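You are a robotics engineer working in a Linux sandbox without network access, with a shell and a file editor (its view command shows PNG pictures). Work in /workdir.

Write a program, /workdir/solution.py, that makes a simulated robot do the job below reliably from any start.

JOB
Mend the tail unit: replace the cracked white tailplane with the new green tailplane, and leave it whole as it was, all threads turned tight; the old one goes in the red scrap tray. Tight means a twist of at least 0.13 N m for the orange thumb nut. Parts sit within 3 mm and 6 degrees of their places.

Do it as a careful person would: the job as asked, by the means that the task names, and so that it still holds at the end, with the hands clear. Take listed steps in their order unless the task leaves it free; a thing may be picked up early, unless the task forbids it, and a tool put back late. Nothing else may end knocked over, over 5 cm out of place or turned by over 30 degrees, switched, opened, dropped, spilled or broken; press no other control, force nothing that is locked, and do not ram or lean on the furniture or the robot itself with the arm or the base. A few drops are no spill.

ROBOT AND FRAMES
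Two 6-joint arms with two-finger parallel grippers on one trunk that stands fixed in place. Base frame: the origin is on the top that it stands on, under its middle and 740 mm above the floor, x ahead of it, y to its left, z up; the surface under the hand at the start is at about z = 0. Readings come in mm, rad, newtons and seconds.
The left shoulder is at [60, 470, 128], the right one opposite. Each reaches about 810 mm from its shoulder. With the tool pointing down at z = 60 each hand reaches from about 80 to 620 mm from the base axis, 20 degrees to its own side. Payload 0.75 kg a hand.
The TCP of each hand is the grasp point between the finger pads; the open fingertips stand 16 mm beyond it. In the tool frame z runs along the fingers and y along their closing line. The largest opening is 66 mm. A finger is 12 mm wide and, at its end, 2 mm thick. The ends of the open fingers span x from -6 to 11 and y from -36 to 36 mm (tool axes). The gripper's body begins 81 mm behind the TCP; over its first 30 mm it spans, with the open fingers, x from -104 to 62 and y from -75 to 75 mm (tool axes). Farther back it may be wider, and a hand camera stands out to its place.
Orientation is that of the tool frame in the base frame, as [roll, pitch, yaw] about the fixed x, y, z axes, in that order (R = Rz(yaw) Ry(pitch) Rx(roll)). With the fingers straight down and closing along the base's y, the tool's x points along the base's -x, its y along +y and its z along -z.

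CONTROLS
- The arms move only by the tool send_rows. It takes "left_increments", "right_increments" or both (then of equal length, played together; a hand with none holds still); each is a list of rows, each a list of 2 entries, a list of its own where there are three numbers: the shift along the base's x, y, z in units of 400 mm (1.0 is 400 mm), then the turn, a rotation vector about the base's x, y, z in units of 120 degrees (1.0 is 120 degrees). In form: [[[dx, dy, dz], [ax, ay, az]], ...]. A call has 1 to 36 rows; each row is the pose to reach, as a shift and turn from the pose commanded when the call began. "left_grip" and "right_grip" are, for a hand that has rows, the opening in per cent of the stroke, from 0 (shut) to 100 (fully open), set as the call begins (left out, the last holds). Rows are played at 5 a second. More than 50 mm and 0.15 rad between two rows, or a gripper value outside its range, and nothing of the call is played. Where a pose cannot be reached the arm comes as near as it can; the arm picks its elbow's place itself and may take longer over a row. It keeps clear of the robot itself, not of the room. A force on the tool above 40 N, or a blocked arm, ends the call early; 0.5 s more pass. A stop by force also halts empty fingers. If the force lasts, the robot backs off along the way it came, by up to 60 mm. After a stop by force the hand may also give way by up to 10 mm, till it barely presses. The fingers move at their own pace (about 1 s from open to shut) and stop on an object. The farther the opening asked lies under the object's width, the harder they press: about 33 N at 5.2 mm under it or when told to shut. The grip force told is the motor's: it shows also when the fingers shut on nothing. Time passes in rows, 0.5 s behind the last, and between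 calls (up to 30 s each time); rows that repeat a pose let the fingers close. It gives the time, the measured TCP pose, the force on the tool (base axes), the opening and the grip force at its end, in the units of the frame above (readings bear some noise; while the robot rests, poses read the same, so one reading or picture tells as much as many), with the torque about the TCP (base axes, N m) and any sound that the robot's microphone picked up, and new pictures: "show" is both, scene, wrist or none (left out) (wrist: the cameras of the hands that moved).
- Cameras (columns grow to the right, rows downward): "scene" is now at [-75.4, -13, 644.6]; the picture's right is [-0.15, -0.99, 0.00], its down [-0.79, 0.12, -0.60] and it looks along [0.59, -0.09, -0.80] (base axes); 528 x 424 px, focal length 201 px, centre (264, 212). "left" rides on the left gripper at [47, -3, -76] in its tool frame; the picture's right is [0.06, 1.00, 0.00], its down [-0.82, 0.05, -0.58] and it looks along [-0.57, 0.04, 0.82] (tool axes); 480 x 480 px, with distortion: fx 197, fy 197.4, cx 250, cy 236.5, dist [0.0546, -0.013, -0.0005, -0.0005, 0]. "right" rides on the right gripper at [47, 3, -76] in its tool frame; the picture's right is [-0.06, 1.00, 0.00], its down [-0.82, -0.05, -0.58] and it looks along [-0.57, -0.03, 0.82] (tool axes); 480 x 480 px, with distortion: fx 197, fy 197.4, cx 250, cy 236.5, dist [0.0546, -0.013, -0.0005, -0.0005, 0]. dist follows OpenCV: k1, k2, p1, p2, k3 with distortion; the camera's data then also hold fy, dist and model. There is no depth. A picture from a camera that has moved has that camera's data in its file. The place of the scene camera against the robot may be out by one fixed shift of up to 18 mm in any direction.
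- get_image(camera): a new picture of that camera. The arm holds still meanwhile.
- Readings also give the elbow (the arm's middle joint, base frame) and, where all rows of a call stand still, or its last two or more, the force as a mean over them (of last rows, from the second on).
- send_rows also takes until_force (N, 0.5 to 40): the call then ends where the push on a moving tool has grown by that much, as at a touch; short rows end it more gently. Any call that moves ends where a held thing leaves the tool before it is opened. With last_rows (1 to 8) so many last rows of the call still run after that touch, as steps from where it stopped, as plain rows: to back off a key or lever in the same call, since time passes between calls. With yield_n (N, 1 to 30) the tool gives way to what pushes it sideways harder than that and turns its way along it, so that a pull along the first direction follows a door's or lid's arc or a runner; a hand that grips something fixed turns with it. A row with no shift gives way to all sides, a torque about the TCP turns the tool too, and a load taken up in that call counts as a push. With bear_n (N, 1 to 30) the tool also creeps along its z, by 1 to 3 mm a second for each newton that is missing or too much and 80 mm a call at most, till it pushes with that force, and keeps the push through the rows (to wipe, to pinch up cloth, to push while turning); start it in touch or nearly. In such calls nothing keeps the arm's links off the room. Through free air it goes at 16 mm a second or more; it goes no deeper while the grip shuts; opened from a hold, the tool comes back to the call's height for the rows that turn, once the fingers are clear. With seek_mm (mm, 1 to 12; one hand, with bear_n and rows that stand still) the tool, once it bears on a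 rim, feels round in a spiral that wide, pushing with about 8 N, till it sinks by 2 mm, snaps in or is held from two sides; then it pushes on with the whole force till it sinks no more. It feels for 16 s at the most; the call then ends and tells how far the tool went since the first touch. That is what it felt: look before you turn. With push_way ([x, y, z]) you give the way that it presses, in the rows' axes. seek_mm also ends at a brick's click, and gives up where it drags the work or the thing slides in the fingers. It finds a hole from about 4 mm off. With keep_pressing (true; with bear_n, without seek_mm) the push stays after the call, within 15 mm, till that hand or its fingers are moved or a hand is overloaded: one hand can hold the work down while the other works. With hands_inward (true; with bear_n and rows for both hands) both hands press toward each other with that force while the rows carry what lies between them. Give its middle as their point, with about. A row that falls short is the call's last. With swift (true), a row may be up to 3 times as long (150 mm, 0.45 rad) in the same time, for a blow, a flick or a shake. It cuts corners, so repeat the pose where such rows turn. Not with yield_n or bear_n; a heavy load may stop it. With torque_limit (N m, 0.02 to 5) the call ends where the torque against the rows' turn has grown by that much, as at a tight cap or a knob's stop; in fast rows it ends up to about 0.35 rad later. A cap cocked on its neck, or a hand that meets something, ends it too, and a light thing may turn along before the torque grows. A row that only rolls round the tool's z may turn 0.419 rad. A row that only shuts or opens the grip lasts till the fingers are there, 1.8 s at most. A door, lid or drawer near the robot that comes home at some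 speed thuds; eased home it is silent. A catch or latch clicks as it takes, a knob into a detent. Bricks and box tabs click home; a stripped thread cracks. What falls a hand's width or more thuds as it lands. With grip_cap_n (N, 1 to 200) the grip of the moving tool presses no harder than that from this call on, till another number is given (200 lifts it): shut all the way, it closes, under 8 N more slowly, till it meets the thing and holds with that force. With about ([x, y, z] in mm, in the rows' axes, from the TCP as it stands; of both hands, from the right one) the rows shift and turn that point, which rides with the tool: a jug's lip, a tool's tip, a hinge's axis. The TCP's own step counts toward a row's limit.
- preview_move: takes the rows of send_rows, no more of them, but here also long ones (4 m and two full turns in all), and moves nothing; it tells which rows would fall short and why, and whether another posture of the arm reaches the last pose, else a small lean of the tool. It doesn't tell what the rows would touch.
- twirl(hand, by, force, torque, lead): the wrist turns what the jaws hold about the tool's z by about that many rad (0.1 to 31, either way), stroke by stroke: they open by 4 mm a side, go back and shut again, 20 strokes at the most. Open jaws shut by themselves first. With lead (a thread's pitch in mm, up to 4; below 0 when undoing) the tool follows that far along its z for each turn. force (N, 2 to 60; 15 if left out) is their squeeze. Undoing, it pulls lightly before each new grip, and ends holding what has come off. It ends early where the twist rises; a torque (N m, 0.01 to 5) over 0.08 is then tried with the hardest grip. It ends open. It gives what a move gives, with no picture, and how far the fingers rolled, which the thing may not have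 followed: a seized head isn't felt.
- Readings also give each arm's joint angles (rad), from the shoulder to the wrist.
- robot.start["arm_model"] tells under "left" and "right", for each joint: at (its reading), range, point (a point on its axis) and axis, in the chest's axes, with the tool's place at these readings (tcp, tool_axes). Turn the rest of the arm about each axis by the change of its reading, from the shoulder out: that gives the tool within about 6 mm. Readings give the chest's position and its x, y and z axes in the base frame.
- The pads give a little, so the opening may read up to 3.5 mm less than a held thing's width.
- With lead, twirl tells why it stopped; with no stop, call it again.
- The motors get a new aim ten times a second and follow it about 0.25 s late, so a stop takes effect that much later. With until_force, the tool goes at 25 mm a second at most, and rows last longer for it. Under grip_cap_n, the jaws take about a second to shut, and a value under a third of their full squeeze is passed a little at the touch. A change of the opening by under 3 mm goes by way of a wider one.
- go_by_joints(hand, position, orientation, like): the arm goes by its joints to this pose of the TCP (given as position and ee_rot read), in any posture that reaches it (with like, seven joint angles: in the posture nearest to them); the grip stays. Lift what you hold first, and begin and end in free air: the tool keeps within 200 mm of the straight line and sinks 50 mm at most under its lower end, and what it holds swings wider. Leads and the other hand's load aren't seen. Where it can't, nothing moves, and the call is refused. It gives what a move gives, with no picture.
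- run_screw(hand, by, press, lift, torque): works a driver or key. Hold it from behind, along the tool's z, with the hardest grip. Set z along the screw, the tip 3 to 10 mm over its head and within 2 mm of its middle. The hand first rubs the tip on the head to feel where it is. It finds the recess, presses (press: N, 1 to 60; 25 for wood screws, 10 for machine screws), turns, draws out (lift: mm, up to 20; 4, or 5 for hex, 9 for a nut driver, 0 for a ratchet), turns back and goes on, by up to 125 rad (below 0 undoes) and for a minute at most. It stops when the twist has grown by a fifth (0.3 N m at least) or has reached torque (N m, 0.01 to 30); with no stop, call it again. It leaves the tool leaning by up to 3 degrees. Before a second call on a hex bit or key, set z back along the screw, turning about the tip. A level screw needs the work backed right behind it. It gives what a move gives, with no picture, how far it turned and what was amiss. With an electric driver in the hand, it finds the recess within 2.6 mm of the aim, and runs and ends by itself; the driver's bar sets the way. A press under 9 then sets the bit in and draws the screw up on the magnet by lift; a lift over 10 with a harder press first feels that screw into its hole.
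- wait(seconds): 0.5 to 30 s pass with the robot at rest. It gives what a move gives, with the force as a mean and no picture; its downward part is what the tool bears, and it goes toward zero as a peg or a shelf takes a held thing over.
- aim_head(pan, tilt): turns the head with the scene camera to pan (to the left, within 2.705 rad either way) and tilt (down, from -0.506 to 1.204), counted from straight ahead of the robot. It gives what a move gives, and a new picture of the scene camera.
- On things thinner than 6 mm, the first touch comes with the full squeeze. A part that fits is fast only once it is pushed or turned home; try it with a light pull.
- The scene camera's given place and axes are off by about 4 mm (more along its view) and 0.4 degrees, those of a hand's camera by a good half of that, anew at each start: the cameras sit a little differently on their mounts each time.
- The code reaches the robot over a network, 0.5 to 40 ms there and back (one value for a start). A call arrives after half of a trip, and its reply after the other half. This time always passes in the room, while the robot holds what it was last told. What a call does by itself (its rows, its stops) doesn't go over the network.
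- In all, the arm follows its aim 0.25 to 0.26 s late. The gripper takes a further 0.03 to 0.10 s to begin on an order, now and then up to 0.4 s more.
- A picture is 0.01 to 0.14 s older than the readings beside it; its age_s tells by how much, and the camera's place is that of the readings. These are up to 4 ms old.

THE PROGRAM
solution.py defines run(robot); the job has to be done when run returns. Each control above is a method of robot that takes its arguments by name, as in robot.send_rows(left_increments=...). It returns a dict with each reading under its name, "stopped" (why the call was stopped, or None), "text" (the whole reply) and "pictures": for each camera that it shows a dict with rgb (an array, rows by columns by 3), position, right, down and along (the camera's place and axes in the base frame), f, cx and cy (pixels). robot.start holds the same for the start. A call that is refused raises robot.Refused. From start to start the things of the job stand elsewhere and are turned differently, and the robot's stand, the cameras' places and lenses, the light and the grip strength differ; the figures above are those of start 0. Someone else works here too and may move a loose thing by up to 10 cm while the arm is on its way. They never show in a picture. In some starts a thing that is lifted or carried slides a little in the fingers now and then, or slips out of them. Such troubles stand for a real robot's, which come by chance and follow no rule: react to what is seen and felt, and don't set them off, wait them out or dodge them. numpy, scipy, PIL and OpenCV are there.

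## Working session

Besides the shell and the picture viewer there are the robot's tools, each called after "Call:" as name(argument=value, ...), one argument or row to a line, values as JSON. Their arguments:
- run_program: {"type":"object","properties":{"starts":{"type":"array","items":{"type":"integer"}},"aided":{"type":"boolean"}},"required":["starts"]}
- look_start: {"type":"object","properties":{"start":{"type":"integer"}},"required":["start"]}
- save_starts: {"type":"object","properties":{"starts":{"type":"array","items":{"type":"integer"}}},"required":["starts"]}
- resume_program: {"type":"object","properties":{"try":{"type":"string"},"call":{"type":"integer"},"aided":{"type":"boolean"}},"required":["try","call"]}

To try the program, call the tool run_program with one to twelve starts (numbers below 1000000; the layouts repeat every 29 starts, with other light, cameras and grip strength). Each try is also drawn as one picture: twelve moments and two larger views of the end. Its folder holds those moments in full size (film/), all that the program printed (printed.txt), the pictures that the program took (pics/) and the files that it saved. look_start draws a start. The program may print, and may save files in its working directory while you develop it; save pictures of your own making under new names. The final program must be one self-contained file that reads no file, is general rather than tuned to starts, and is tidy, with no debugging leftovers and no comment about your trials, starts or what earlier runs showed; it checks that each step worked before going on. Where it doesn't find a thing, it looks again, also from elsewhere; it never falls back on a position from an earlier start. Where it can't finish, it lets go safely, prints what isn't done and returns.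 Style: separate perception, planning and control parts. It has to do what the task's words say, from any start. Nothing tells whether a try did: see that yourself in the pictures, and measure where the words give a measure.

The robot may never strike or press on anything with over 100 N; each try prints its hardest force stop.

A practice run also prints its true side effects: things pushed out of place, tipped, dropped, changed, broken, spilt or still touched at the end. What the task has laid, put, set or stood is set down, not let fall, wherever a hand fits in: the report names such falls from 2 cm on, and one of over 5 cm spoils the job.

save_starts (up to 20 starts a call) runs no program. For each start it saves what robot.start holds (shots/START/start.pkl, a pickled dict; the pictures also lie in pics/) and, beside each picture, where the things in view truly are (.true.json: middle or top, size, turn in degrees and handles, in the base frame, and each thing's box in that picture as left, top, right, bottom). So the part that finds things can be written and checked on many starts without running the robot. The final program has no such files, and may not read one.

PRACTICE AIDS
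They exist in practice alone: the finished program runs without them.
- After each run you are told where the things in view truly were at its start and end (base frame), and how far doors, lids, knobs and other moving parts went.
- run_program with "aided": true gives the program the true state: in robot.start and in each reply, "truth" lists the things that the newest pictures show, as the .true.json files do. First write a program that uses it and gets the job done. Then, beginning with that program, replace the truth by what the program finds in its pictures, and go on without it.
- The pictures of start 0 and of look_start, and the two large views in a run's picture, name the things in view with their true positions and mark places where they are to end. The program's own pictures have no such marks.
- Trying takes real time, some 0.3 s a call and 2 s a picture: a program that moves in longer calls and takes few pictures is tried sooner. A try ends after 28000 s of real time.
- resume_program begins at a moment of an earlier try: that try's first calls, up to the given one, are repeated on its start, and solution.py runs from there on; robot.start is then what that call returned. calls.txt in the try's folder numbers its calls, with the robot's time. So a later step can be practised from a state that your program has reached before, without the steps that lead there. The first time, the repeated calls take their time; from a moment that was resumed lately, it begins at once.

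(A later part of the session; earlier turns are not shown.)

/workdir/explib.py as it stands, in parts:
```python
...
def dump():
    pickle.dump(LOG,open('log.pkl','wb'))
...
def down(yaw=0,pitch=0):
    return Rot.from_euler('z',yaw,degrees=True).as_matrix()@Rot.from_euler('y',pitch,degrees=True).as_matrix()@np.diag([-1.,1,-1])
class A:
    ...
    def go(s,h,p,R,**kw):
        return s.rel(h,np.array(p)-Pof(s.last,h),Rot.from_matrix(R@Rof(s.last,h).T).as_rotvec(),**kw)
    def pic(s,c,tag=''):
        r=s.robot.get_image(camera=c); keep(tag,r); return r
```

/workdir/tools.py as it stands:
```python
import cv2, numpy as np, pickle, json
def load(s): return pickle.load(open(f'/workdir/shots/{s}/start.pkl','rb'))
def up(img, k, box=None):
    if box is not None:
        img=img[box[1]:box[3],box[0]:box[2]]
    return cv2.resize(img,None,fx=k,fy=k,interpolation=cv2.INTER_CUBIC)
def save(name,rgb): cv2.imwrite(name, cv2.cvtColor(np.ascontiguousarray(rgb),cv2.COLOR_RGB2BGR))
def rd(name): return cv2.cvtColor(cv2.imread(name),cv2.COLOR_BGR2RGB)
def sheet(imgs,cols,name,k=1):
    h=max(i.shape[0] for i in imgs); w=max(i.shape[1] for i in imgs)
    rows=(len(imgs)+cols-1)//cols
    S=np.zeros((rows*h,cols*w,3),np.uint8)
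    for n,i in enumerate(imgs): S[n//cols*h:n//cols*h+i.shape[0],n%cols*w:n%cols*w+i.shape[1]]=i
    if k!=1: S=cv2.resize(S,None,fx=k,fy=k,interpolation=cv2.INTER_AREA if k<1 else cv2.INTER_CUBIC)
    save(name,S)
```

View /workdir/tmp/a.png

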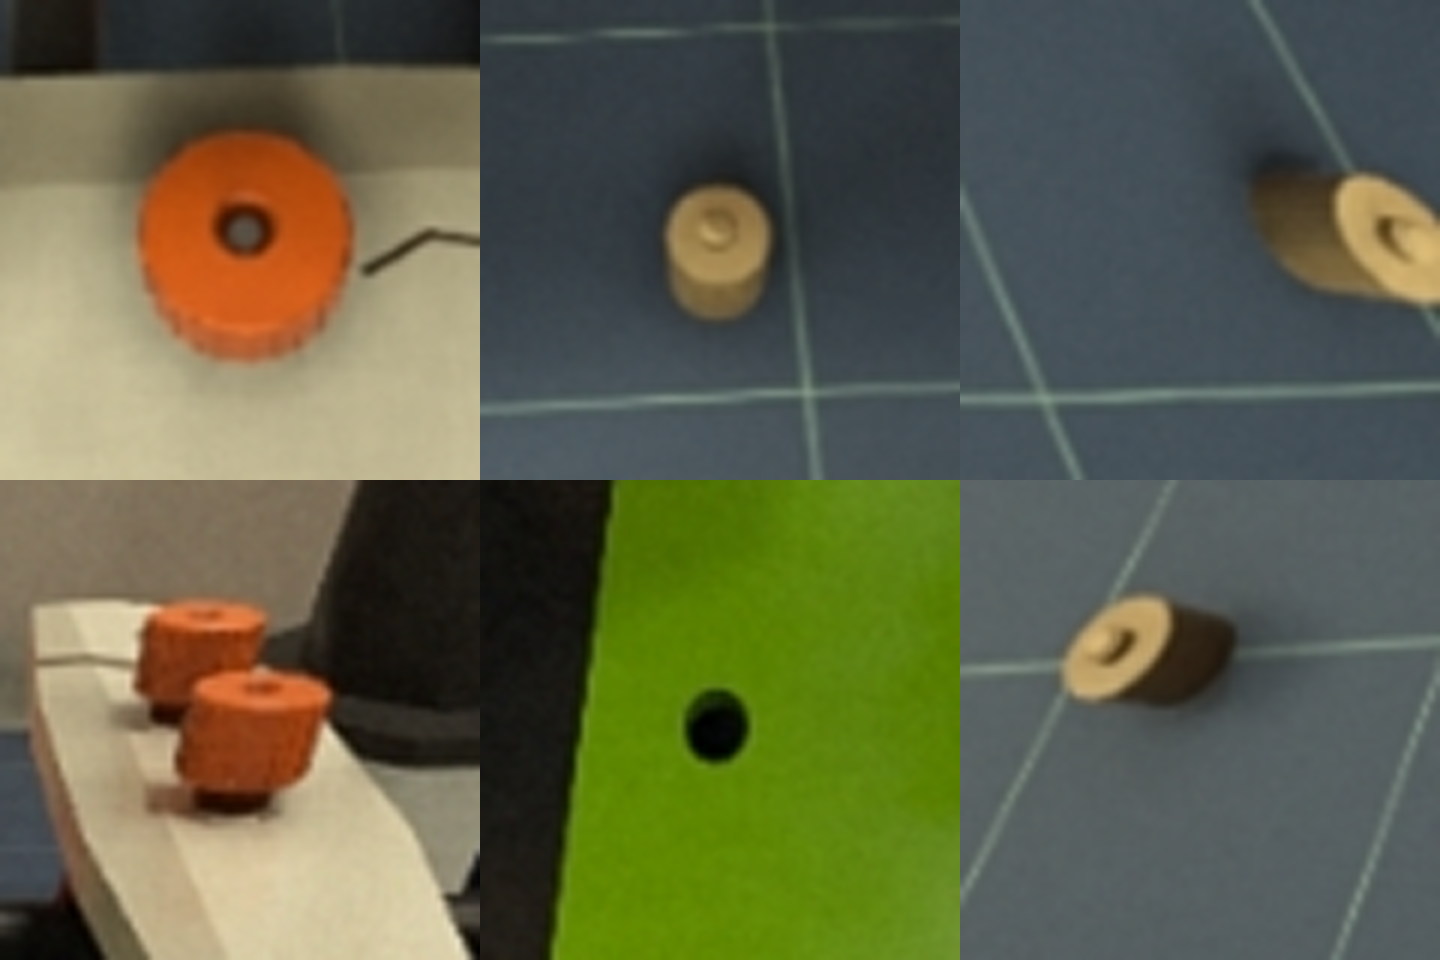

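```bash
cd /workdir; cat > vis.py <<'EOF'
import numpy as np, cv2, math
from scipy.spatial.transform import Rotation as Rot
from scipy import ndimage as ndi

def rotv(v): return Rot.from_rotvec(v).as_matrix()
def hom(R,p):
    T=np.eye(4); T[:3,:3]=R; T[:3,3]=p; return T
def inv(T): return hom(T[:3,:3].T,-T[:3,:3].T@T[:3,3])
def app(T,P): return np.asarray(P)@T[:3,:3].T+T[:3,3]

class View:
    def __init__(s,pic):
        s.rgb=np.asarray(pic['rgb']); s.img=s.rgb.astype(np.float32)
        s.K=np.array([[pic['f'],0,pic['cx']],[0,pic.get('fy',pic['f']),pic['cy']],[0,0,1.]])
        s.dist=np.array(pic.get('dist',np.zeros(5)),float)
        M=np.column_stack([pic['right'],pic['down'],pic['along']])
        u,_,vt=np.linalg.svd(M)
        s.told=hom(u@vt,pic['position']); s.T=s.told.copy()
    def rays(s,px):
        n=cv2.undistortPointsIter(np.asarray(px,np.float64).reshape(-1,1,2),s.K,s.dist,None,None,(3,20,1e-6)).reshape(-1,2)
        return np.column_stack([n,np.ones(len(n))])
    def px_cam(s,C):
        C=np.atleast_2d(C); z=np.maximum(C[:,2],1e-3); x=C[:,0]/z; y=C[:,1]/z
        k1,k2,p1,p2,k3=s.dist; r2=np.minimum(x*x+y*y,4.0); g=1+r2*(k1+r2*(k2+r2*k3))
        xd=x*g+2*p1*x*y+p2*(r2+2*x*x); yd=y*g+p1*(r2+2*y*y)+2*p2*x*y
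        return np.column_stack([s.K[0,0]*xd+s.K[0,2],s.K[1,1]*yd+s.K[1,2]])
    def px(s,P,T=None): return s.px_cam(app(inv(s.T if T is None else T),np.atleast_2d(P)))
    def plane(s,px,z,T=None):
        T=s.T if T is None else T
        d=s.rays(px)@T[:3,:3].T
        return T[:3,3]+d*((z-T[2,3])/d[:,2])[:,None]
    def ortho(s,z,x0,x1,y0,y1,res=1.0):
        xs=np.arange(x1,x0,-res); ys=np.arange(y1,y0,-res)
        X,Y=np.meshgrid(xs,ys,indexing='ij')
        p=s.px(np.column_stack([X.ravel(),Y.ravel(),np.full(X.size,z)])).astype(np.float32)
        return cv2.remap(s.rgb,p[:,0].reshape(X.shape),p[:,1].reshape(X.shape),cv2.INTER_CUBIC)

def samp(img,p):
    p=np.asarray(p,np.float32); sh=p.shape[:-1]; p=p.reshape(-1,2)
    if img.ndim==2: return ndi.map_coordinates(img,[p[:,1],p[:,0]],order=1,mode='nearest').reshape(sh)
    return np.stack([samp(img[...,c],p) for c in range(img.shape[2])],-1).reshape(sh+(img.shape[2],))

def ridges(v,sig=1.1):
    g=v.img@np.array([0.3,0.6,0.1],np.float32)
    d=lambda a,b: ndi.gaussian_filter(g,sig,order=(b,a))
    gx,gy,xx,xy,yy=d(1,0),d(0,1),d(2,0),d(1,1),d(0,2)
    root=np.sqrt((xx-yy)**2+4*xy**2); lam=(xx+yy-root)/2; oth=(xx+yy+root)/2
    sm=lambda a: ndi.gaussian_filter(a,1.5)
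    w=np.maximum(-lam,0)
    th=0.5*np.arctan2(sm(-2*xy*w),sm((yy-xx)*w))
    nx,ny=np.cos(th),np.sin(th)
    curv=xx*nx*nx+2*xy*nx*ny+yy*ny*ny
    t=-(gx*nx+gy*ny)/np.minimum(curv,-1e-6)
    base=ndi.gaussian_filter(g,3)
    ok=(-curv>np.maximum(1.0,0.018*base))&(np.abs(t*nx)<=0.55)&(np.abs(t*ny)<=0.55)&(np.abs(oth)<0.5*-lam)
    ok[:4]=ok[-4:]=False; ok[:,:4]=ok[:,-4:]=False
    r,c=np.nonzero(ok)
    n=np.column_stack([nx[r,c],ny[r,c]]); p=np.column_stack([c,r])+t[r,c][:,None]*n
    soft=cv2.GaussianBlur(v.img,(0,0),1.0)
    a,b,m=samp(soft,p+3.5*n),samp(soft,p-3.5*n),samp(soft,p)
    side=(a+b)/2
    good=(np.abs(a-b).max(1)<0.12*side.mean(1)+3)&(side[:,2]>0.8*side[:,0])&(side[:,2]>0.7*side[:,1])&(side.mean(1)>22)&((m-np.maximum(a,b))[:,1]>2)
    lab,cnt=ndi.label(cv2.dilate(_mask(ok.shape,r[good],c[good]),np.ones((2,2),np.uint8)),np.ones((3,3)))
    l=lab[r,c]; size=np.bincount(l[good],minlength=cnt+1)
    good&=size[l]>=6
    return p[good],n[good]
def _mask(shape,r,c):
    m=np.zeros(shape,np.uint8); m[r,c]=1; return m
EOF
cat > t1.py <<'EOF'
from tools import *; from vis import *
import time
L=pickle.load(open('runs/004_start0/log.pkl','rb'))
ims=[]
for tag,r in L:
    for c,p in (r.get('pictures') or {}).items():
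        if c=='scene': continue
        if tag not in('R0c','R2c','R4c','R5c','R8c','L1b'): continue
        v=View(p); t=time.time(); P,n=ridges(v); print(tag,len(P),time.time()-t)
        im=v.rgb.copy()
        for q in P: im[int(round(q[1])),int(round(q[0]))]=(255,0,255)
        ims.append(im[::-1,::-1])
sheet(ims,3,'tmp/a.png')
v=View(L[0][1]['pictures']['scene']); o=[v.ortho(9,120,460,-440,440,0.8)]
v=View(L[0][1]['pictures']['left']); o+=[v.ortho(9,120,460,-440,440,0.8)]
sheet(o,1,'tmp/b.png')
EOF
python3 t1.py
```

```text
R0c 1844 0.05450034141540527
R2c 1584 0.02786707878112793
R4c 1197 0.030436038970947266
R5c 1339 0.0292360782623291
R8c 1076 0.030292510986328125
L1b 1360 0.03114008903503418
```

View /workdir/tmp/a.png

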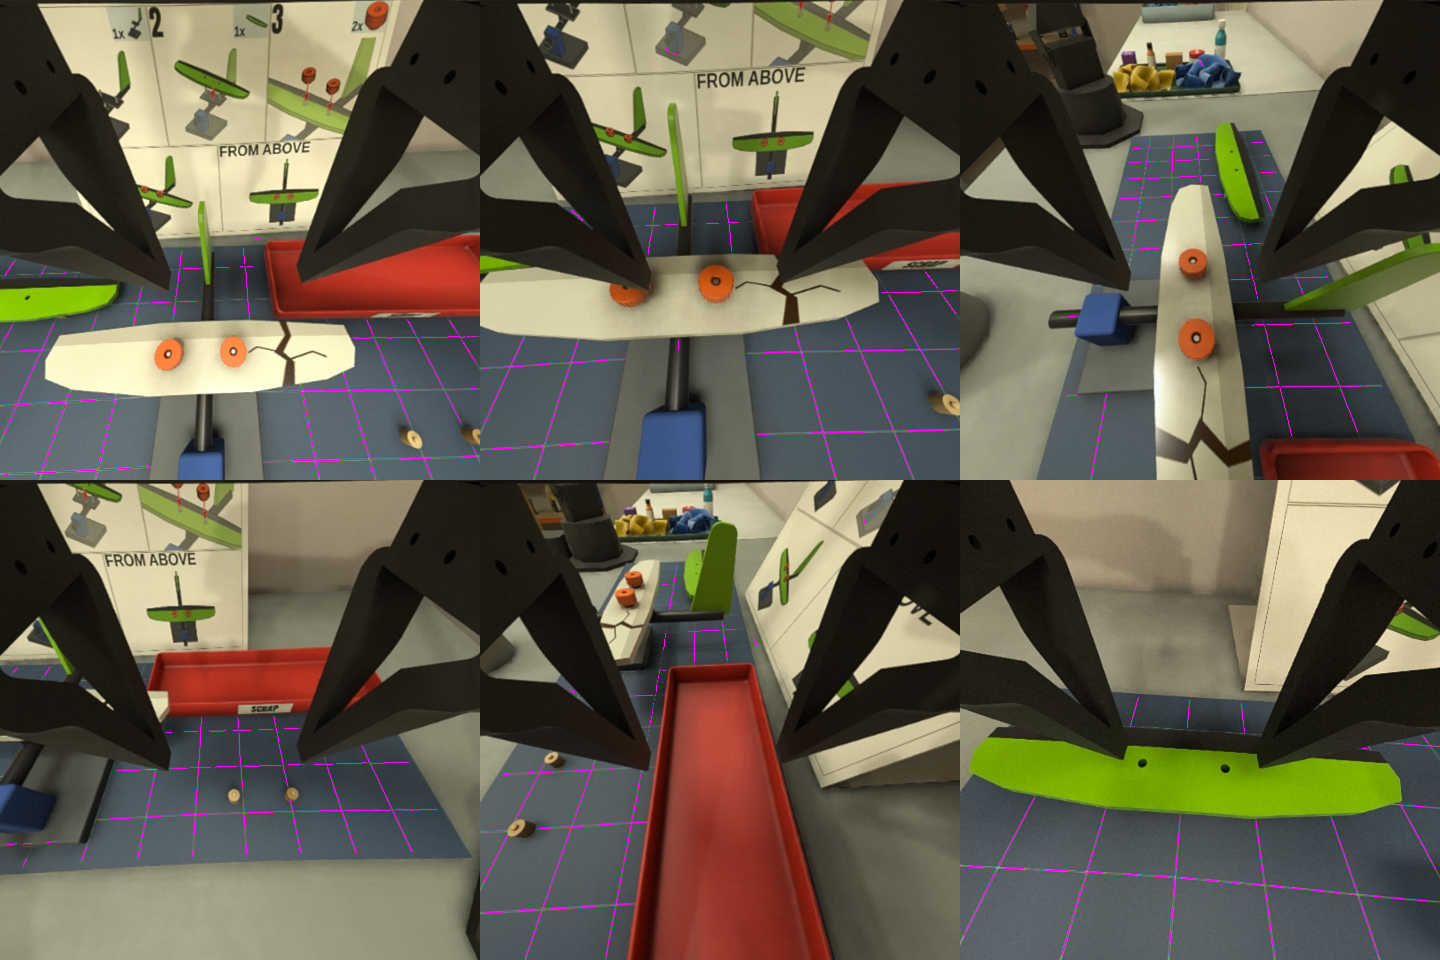

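View /workdir/tmp/b.png

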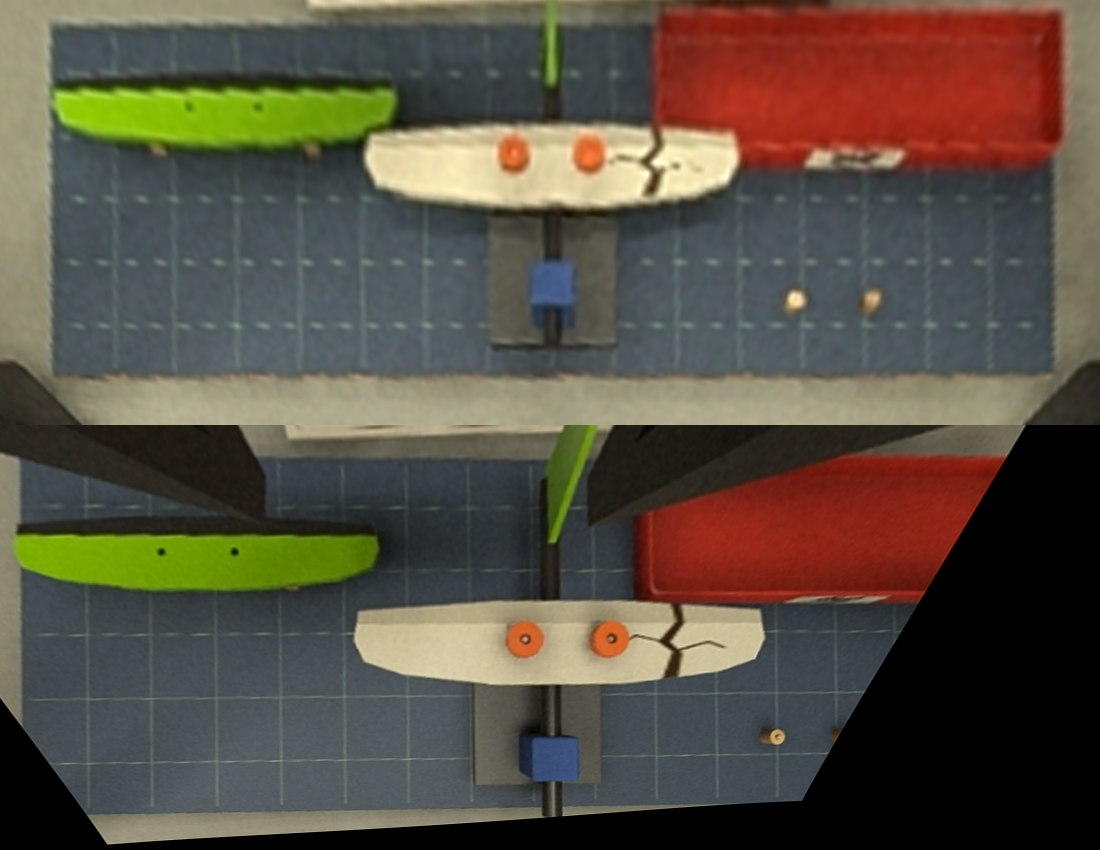

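```bash
cd /workdir; cat >> vis.py <<'EOF'

BOARD_Z=9.0; PITCH=50.0
def grid_pose(v,T0,verbose=False):
    """T0: prior camera pose in board frame."""
    p,n=ridges(v)
    if len(p)<120: return None
    d=v.rays(p); e=v.rays(p+np.column_stack([-n[:,1],n[:,0]]))
    m=np.cross(d,e); m/=np.linalg.norm(m,axis=1)[:,None]
    R=T0[:3,:3].copy(); c=T0[:3,3].copy()
    w3=d@R.T; hit=c+w3*((BOARD_Z-c[2])/np.minimum(w3[:,2],-1e-3))[:,None]
    keep=(np.abs(hit[:,0])<220)&(np.abs(hit[:,1])<500)
    p,d,e,m=p[keep],d[keep],e[keep],m[keep]
    if len(p)<120: return None
    def family(R):
        a=d@R.T; b=e@R.T
        t=b[:,:2]/b[:,2:]-a[:,:2]/a[:,2:]
        return (np.abs(t[:,1])>np.abs(t[:,0])).astype(int)
    for s in (0.15,0.1,0.06,0.04,0.03,0.03):
        fam=family(R); u=np.eye(3)[fam]; mw=m@R.T
        r=(mw*u).sum(1); J=np.cross(mw,u); w=1/(1+(r/s)**2)**2
        R=rotv(-np.linalg.solve((J*w[:,None]).T@J+0.3*np.eye(3),(J*w[:,None]).T@r))@R
    fam=family(R); ax=1-fam; idx=np.arange(len(p))
    a=d@R.T; slope=(a[:,:2]/-a[:,2:])[idx,ax]
    w=w/(1+(np.linalg.norm(a[:,:2],axis=1)/a[:,2])**2)
    hs=c[2]-BOARD_Z+np.arange(-24,24.1,1.0)
    ph=np.exp(2j*np.pi*hs[:,None]*slope[None]/PITCH)*w
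    S=np.stack([ph[:,ax==k].sum(1) for k in (0,1)],1)
    best=np.argmax(np.abs(S).sum(1))
    off=-np.angle(S[best])*PITCH/2/np.pi
    c=np.array([*(off+PITCH*np.round((c[:2]-off)/PITCH)),hs[best]+BOARD_Z])
    f=v.K[0,0]; u=np.eye(3)[fam]
    for s in (4,3,2,1.2,0.8,0.5,0.5,0.5):
        a=d@R.T; hit=c+a*((BOARD_Z-c[2])/a[:,2])[:,None]
        q=hit.copy(); q[idx,ax]=np.round(hit[idx,ax]/PITCH)*PITCH
        N=np.cross(q-c,u); k=f/np.linalg.norm((N@R)[:,:2],axis=1)
        r=(N*a).sum(1)*k
        J=np.column_stack([np.cross(a,N),-np.cross(u,a)])*k[:,None]
        w=(np.abs(hit[:,0])<140)*(np.abs(hit[:,1])<400)/(1+(r/s)**2)**2
        H=(J*w[:,None]).T@J+np.diag([1,1,1,1e-4,1e-4,1e-4])
        x=-np.linalg.solve(H,(J*w[:,None]).T@r)
        R=rotv(x[:3])@R; c=c+x[3:]
    inl=(np.abs(r)<0.7)&(w>0)
    cov=np.linalg.inv(H)*0.5**2
    return hom(R,c),dict(n=len(p),inl=int(inl.sum()),rms=float(np.sqrt((r[inl]**2).mean())),sd=np.sqrt(np.diag(cov)),cov=cov,fam=[int((inl&(fam==k)).sum()) for k in(0,1)])
def tool(r,h): return hom(Rot.from_euler('xyz',r[h+'_ee_rot']).as_matrix(),r[h+'_position'])
EOF
cat > t2.py <<'EOF'
from tools import *; from vis import *
np.set_printoptions(precision=2,suppress=True,linewidth=200)
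L=pickle.load(open('runs/004_start0/log.pkl','rb'))
B=hom(np.eye(3),[290,0,0])
for tag,r in L:
    for c,p in (r.get('pictures') or {}).items():
        if c=='scene': continue
        v=View(p); out=grid_pose(v,inv(B)@v.told)
        if out is None: print(tag,None); continue
        T,i=out; T=B@T
        X=inv(tool(r,c))@v.told
        Tt=T@inv(X); Tr=tool(r,c)
        print(tag,c,i['n'],i['inl'],'%.2f'%i['rms'],'sd',np.degrees(i['sd'][:3]),i['sd'][3:],'dcam',T[:3,3]-v.told[:3,3],'dtcp',Tt[:3,3]-Tr[:3,3],'rot',np.degrees(Rot.from_matrix(Tt[:3,:3]@Tr[:3,:3].T).as_rotvec()),X[:3,3])
EOF
python3 t2.py
```

```text
start right 1463 1450 0.15 sd [0.02 0.05 0.01] [0.29 0.14 0.05] dcam [-0.53 -0.65  3.84] dtcp [-1.94  1.97  2.95] rot [0.84 1.09 1.86] [ 46.78   2.16 -76.39]
start left 2306 2186 0.22 sd [0.02 0.05 0.01] [0.32 0.14 0.05] dcam [-4.96 46.33 -1.34] dtcp [-4.63 43.64 -1.2 ] rot [-1.65 -0.23 -0.59] [ 47.43  -1.96 -76.2 ]
Laway left 1987 1967 0.19 sd [0.04 0.05 0.01] [0.28 0.22 0.1 ] dcam [-2.79 -2.96 -1.19] dtcp [-1.88 -5.15 -0.67] rot [-1.44 -0.67 -0.31] [ 47.53  -1.78 -76.35]
R0c right 1844 1830 0.16 sd [0.01 0.04 0.01] [0.19 0.1  0.03] dcam [ 0.03 -0.79  4.05] dtcp [-1.51  1.58  3.09] rot [0.62 1.18 1.91] [ 47.06   2.5  -76.41]
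R1c right 1658 1656 0.15 sd [0.02 0.04 0.01] [0.16 0.1  0.03] dcam [-0.02  0.38  4.51] dtcp [-1.66  2.47  3.5 ] rot [0.57 1.25 1.65] [ 46.66   2.39 -76.44]
R2c right 1569 1528 0.13 sd [0.02 0.04 0.01] [0.13 0.09 0.03] dcam [-0.18  0.48  4.4 ] dtcp [-1.72  2.52  3.45] rot [0.58 1.17 1.56] [ 46.8    2.33 -76.37]
R3c right 1633 1597 0.14 sd [0.02 0.03 0.01] [0.12 0.09 0.03] dcam [0.19 0.42 4.52] dtcp [-1.48  2.46  3.49] rot [0.52 1.27 1.67] [ 46.85   2.41 -76.31]
R4c right 1189 1166 0.18 sd [0.02 0.04 0.01] [0.18 0.08 0.07] dcam [-0.48 -2.29  2.78] dtcp [-4.18 -0.99  3.56] rot [0.96 1.69 1.75] [ 47.69   2.66 -76.36]
R5c right 1339 1304 0.16 sd [0.03 0.05 0.01] [0.19 0.13 0.08] dcam [-0.78  2.13  4.44] dtcp [-2.37  4.02  3.47] rot [0.59 1.2  1.36] [ 46.94   2.39 -76.21]
R6c right 1435 1415 0.14 sd [0.02 0.03 0.01] [0.07 0.06 0.04] dcam [-0.74  3.09  3.73] dtcp [-2.15  4.71  2.86] rot [0.57 1.08 1.06] [ 46.56   2.41 -76.31]
R7c right 1187 1185 0.13 sd [0.03 0.06 0.01] [0.22 0.14 0.06] dcam [-0.2   1.36  3.04] dtcp [-1.33  3.82  2.32] rot [0.99 0.87 1.41] [ 46.82   2.51 -76.22]
R8c right 1070 1049 0.15 sd [0.04 0.05 0.02] [0.15 0.16 0.21] dcam [-1.18 -0.63  1.3 ] dtcp [-3.96  1.15  2.4 ] rot [1.33 1.24 1.35] [ 47.33   2.58 -76.16]
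L0b left 1864 1771 0.22 sd [0.02 0.04 0.01] [0.16 0.1  0.05] dcam [-3.25 47.05 -1.5 ] dtcp [-2.24 45.03 -0.88] rot [-1.46 -0.76 -0.12] [ 47.45  -1.8  -75.9 ]
L1b left 1360 1352 0.21 sd [0.02 0.05 0.01] [0.14 0.06 0.02] dcam [-3.26 -2.88 -1.8 ] dtcp [-2.04 -4.5  -1.05] rot [-1.25 -0.92  0.03] [ 47.63  -1.87 -76.06]
L2b left 1897 1884 0.16 sd [0.01 0.02 0.01] [0.06 0.04 0.03] dcam [-2.05 -2.06 -3.  ] dtcp [-0.51 -4.   -1.69] rot [-1.47 -1.11  0.09] [ 47.78  -3.53 -76.05]
L3b left 1683 1679 0.19 sd [0.02 0.04 0.01] [0.18 0.1  0.08] dcam [-2.25 -2.38 -2.68] dtcp [-0.77 -4.49 -1.2 ] rot [-1.6  -1.2  -0.12] [ 48.12  -3.42 -76.15]
L4b left 994 977 0.18 sd [0.03 0.06 0.01] [0.28 0.13 0.09] dcam [-2.49 -3.58 -3.26] dtcp [-2.53 -5.99 -1.71] rot [-1.81 -0.2  -0.36] [ 47.93  -3.31 -76.08]
```

```bash
cd /workdir; cat > t3.py <<'EOF'
from tools import *; from vis import *
np.set_printoptions(precision=2,suppress=True,linewidth=200)
ims=[]
for s in range(12):
    d=load(s)
    for c in ('right','left'):
        p=d['pictures'][c]; v=View(p); X=inv(tool(d,c))@v.told
        print(s,c,p['f'],p['fy'],p['cx'],p['cy'],p['dist']*100,X[:3,3],np.degrees(Rot.from_matrix(X[:3,:3]).as_rotvec()),p['rgb'].shape,d[c+'_grip_width'])
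        if c=='right': ims.append(up(v.rgb,2,(150,170,350,260)))
sheet(ims,3,'tmp/a.png')
EOF
python3 t3.py
```

```text
0 right 197.0 197.4 250.0 236.5 [ 5.46 -1.3  -0.05 -0.05  0.  ] [ 46.78   2.16 -76.39] [-26.89 -28.57  90.23] (480, 480, 3) 66.1
0 left 197.0 197.4 250.0 236.5 [ 5.46 -1.3  -0.05 -0.05  0.  ] [ 47.43  -1.96 -76.2 ] [-28.11 -26.47  83.58] (480, 480, 3) 66.1
1 right 197.0 197.4 250.0 236.5 [ 5.46 -1.3  -0.05 -0.05  0.  ] [ 46.48   2.86 -76.41] [-26.86 -28.52  90.23] (480, 480, 3) 66.0
1 left 197.0 197.4 250.0 236.5 [ 5.46 -1.3  -0.05 -0.05  0.  ] [ 47.68  -3.27 -76.3 ] [-28.08 -26.4   83.69] (480, 480, 3) 66.0
2 right 197.0 197.4 250.0 236.5 [ 5.46 -1.3  -0.05 -0.05  0.  ] [ 47.28   3.32 -76.7 ] [-26.9 -28.6  90.2] (480, 480, 3) 65.9
2 left 197.0 197.4 250.0 236.5 [ 5.46 -1.3  -0.05 -0.05  0.  ] [ 46.47  -4.32 -76.3 ] [-28.14 -26.38  83.52] (480, 480, 3) 65.9
3 right 197.0 197.4 250.0 236.5 [ 5.46 -1.3  -0.05 -0.05  0.  ] [ 47.63   2.45 -76.48] [-26.95 -28.55  90.21] (480, 480, 3) 66.0
3 left 197.0 197.4 250.0 236.5 [ 5.46 -1.3  -0.05 -0.05  0.  ] [ 46.13  -2.16 -76.61] [-28.09 -26.45  83.64] (480, 480, 3) 66.0
4 right 197.0 197.4 250.0 236.5 [ 5.46 -1.3  -0.05 -0.05  0.  ] [ 47.63   2.47 -76.3 ] [-26.93 -28.4   90.17] (480, 480, 3) 66.0
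4 left 197.0 197.4 250.0 236.5 [ 5.46 -1.3  -0.05 -0.05  0.  ] [ 45.84  -2.67 -76.31] [-28.07 -26.41  83.65] (480, 480, 3) 66.0
5 right 197.0 197.4 250.0 236.5 [ 5.46 -1.3  -0.05 -0.05  0.  ] [ 46.73   3.37 -76.01] [-26.92 -28.55  90.2 ] (480, 480, 3) 65.9
5 left 197.0 197.4 250.0 236.5 [ 5.46 -1.3  -0.05 -0.05  0.  ] [ 47.63  -3.68 -75.8 ] [-28.15 -26.51  83.61] (480, 480, 3) 65.9
6 right 197.0 197.4 250.0 236.5 [ 5.46 -1.3  -0.05 -0.05  0.  ] [ 47.29   2.37 -76.21] [-26.93 -28.63  90.15] (480, 480, 3) 65.9
6 left 197.0 197.4 250.0 236.5 [ 5.46 -1.3  -0.05 -0.05  0.  ] [ 46.63  -2.02 -76.1 ] [-28.06 -26.47  83.6 ] (480, 480, 3) 65.9
7 right 197.0 197.4 250.0 236.5 [ 5.46 -1.3  -0.05 -0.05  0.  ] [ 46.28   2.52 -76.21] [-26.97 -28.59  90.32] (480, 480, 3) 66.1
7 left 197.0 197.4 250.0 236.5 [ 5.46 -1.3  -0.05 -0.05  0.  ] [ 48.33  -2.49 -76.1 ] [-28.16 -26.46  83.76] (480, 480, 3) 66.1
8 right 197.0 197.4 250.0 236.5 [ 5.46 -1.3  -0.05 -0.05  0.  ] [ 46.53   2.12 -76.58] [-26.89 -28.51  90.2 ] (480, 480, 3) 65.9
8 left 197.0 197.4 250.0 236.5 [ 5.46 -1.3  -0.05 -0.05  0.  ] [ 47.44  -2.12 -75.8 ] [-28.09 -26.54  83.66] (480, 480, 3) 65.9
9 right 197.0 197.4 250.0 236.5 [ 5.46 -1.3  -0.05 -0.05  0.  ] [ 47.72   2.67 -76.19] [-26.81 -28.52  90.15] (480, 480, 3) 65.9
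9 left 197.0 197.4 250.0 236.5 [ 5.46 -1.3  -0.05 -0.05  0.  ] [ 46.09  -2.63 -76.11] [-28.15 -26.43  83.66] (480, 480, 3) 65.9
10 right 197.0 197.4 250.0 236.5 [ 5.46 -1.3  -0.05 -0.05  0.  ] [ 46.23   2.22 -76.41] [-26.93 -28.48  90.24] (480, 480, 3) 66.0
10 left 197.0 197.4 250.0 236.5 [ 5.46 -1.3  -0.05 -0.05  0.  ] [ 47.89  -2.12 -76.2 ] [-28.18 -26.49  83.64] (480, 480, 3) 66.0
11 right 197.0 197.4 250.0 236.5 [ 5.46 -1.3  -0.05 -0.05  0.  ] [ 47.63   2.72 -76.1 ] [-26.83 -28.57  90.2 ] (480, 480, 3) 65.9
11 left 197.0 197.4 250.0 236.5 [ 5.46 -1.3  -0.05 -0.05  0.  ] [ 46.18  -2.57 -76.22] [-27.96 -26.46  83.61] (480, 480, 3) 65.9
```

View /workdir/tmp/a.png

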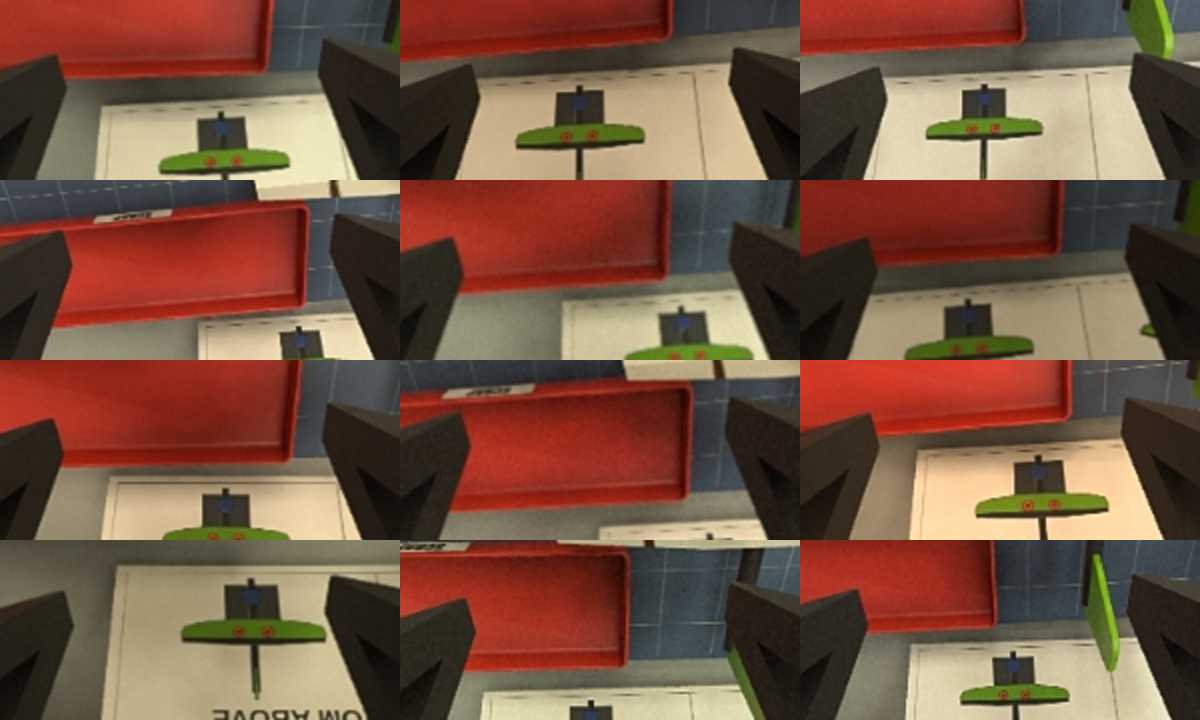

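```bash
cd /workdir; cat > t3.py <<'EOF'
from tools import *; from vis import *
L=pickle.load(open('runs/004_start0/log.pkl','rb'))
ims=[]
for c in ('right','left'):
    st=np.stack([r['pictures'][c]['rgb'] for t,r in L if c in (r.get('pictures') or {})]).astype(float)
    m=np.percentile(st,70,axis=0); m=(255*(m/255)**0.55).astype(np.uint8)
    im=up(m,3,(0,160,480,420))
    for x in range(0,480,20): cv2.putText(im,str(x),(x*3,12),0,0.4,(255,0,0)); cv2.line(im,(x*3+1,14),(x*3+1,22),(255,0,0))
    for y in range(180,420,20): cv2.putText(im,str(y),(700,(y-160)*3+4),0,0.4,(255,0,0)); cv2.line(im,(685,(y-160)*3+1),(697,(y-160)*3+1),(255,0,0))
    ims.append(im)
sheet(ims[:1],1,'tmp/a.png')
EOF
python3 t3.py
```

```text
(no output)
```

View /workdir/tmp/a.png

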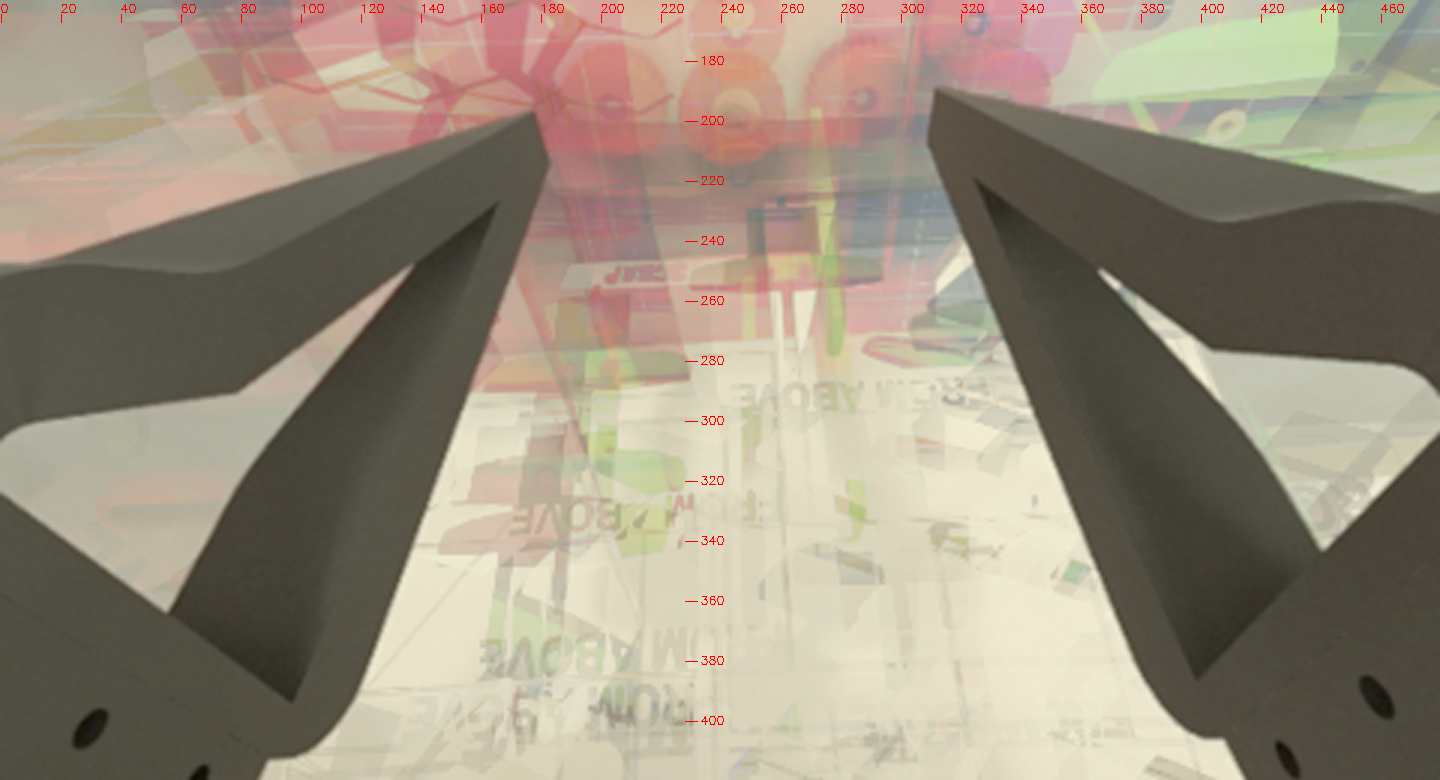

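```bash
cd /workdir; cat explib.py > solution.py; cat >> solution.py <<'EOF'
CMD=[]
def run(robot):
    a=A(robot)
    orig=a.rel
    def rel(h,dp,rv=(0,0,0),**kw):
        r=orig(h,dp,rv,**kw); r['cmd']=(h,np.array(dp,float),np.array(rv,float)); return r
    a.rel=rel
    try:
        for h,sg in (('left',1),('right',-1)):
            p=[260,sg*230,110]
            a.go(h,[260,sg*230,200],down(),tag='away')
            a.go(h,p,down(),tag='away')
            a.go(h,p,down(),tag='roll',show='wrist')
            for y in (-45,-45,45,45,45,45,-45,-45):
                a.rel(h,[0,0,0],[0,0,math.radians(y)],tag='roll',show='wrist')
            a.go(h,[260,sg*230,230],down(0,-25),tag='up')
            for g in (100,75,50,30,10,0,100):
                a.rel(h,[0,0,0],hold=6,grip=g,tag='open',show='wrist')
            a.go(h,[260,sg*230,230],down(0,0),tag='up')
        h='right'
        a.go(h,[270,-26,170],down(),tag='fr')
        for ax,st,n in ((2,3,8),(1,1.5,8),(0,1.5,8)):
            for s in [1]*(n//2+1)+[-1]*(n+2)+[1]*(n//2+1):
                d=np.zeros(3); d[ax]=s*st
                a.rel(h,d,tag='fr',hold=0,**({'show':'wrist'} if ax==2 else {}))
        rng=np.random.default_rng(0); c=np.zeros(6)
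        for i in range(40):
            t=rng.normal(size=6)*[6,6,8,0.02,0.02,0.02]
            a.rel(h,(t-c)[:3],(t-c)[3:],tag='rnd',hold=i%2*2); c=t
    finally:
        dump()
EOF
```

```text
(no output)
```

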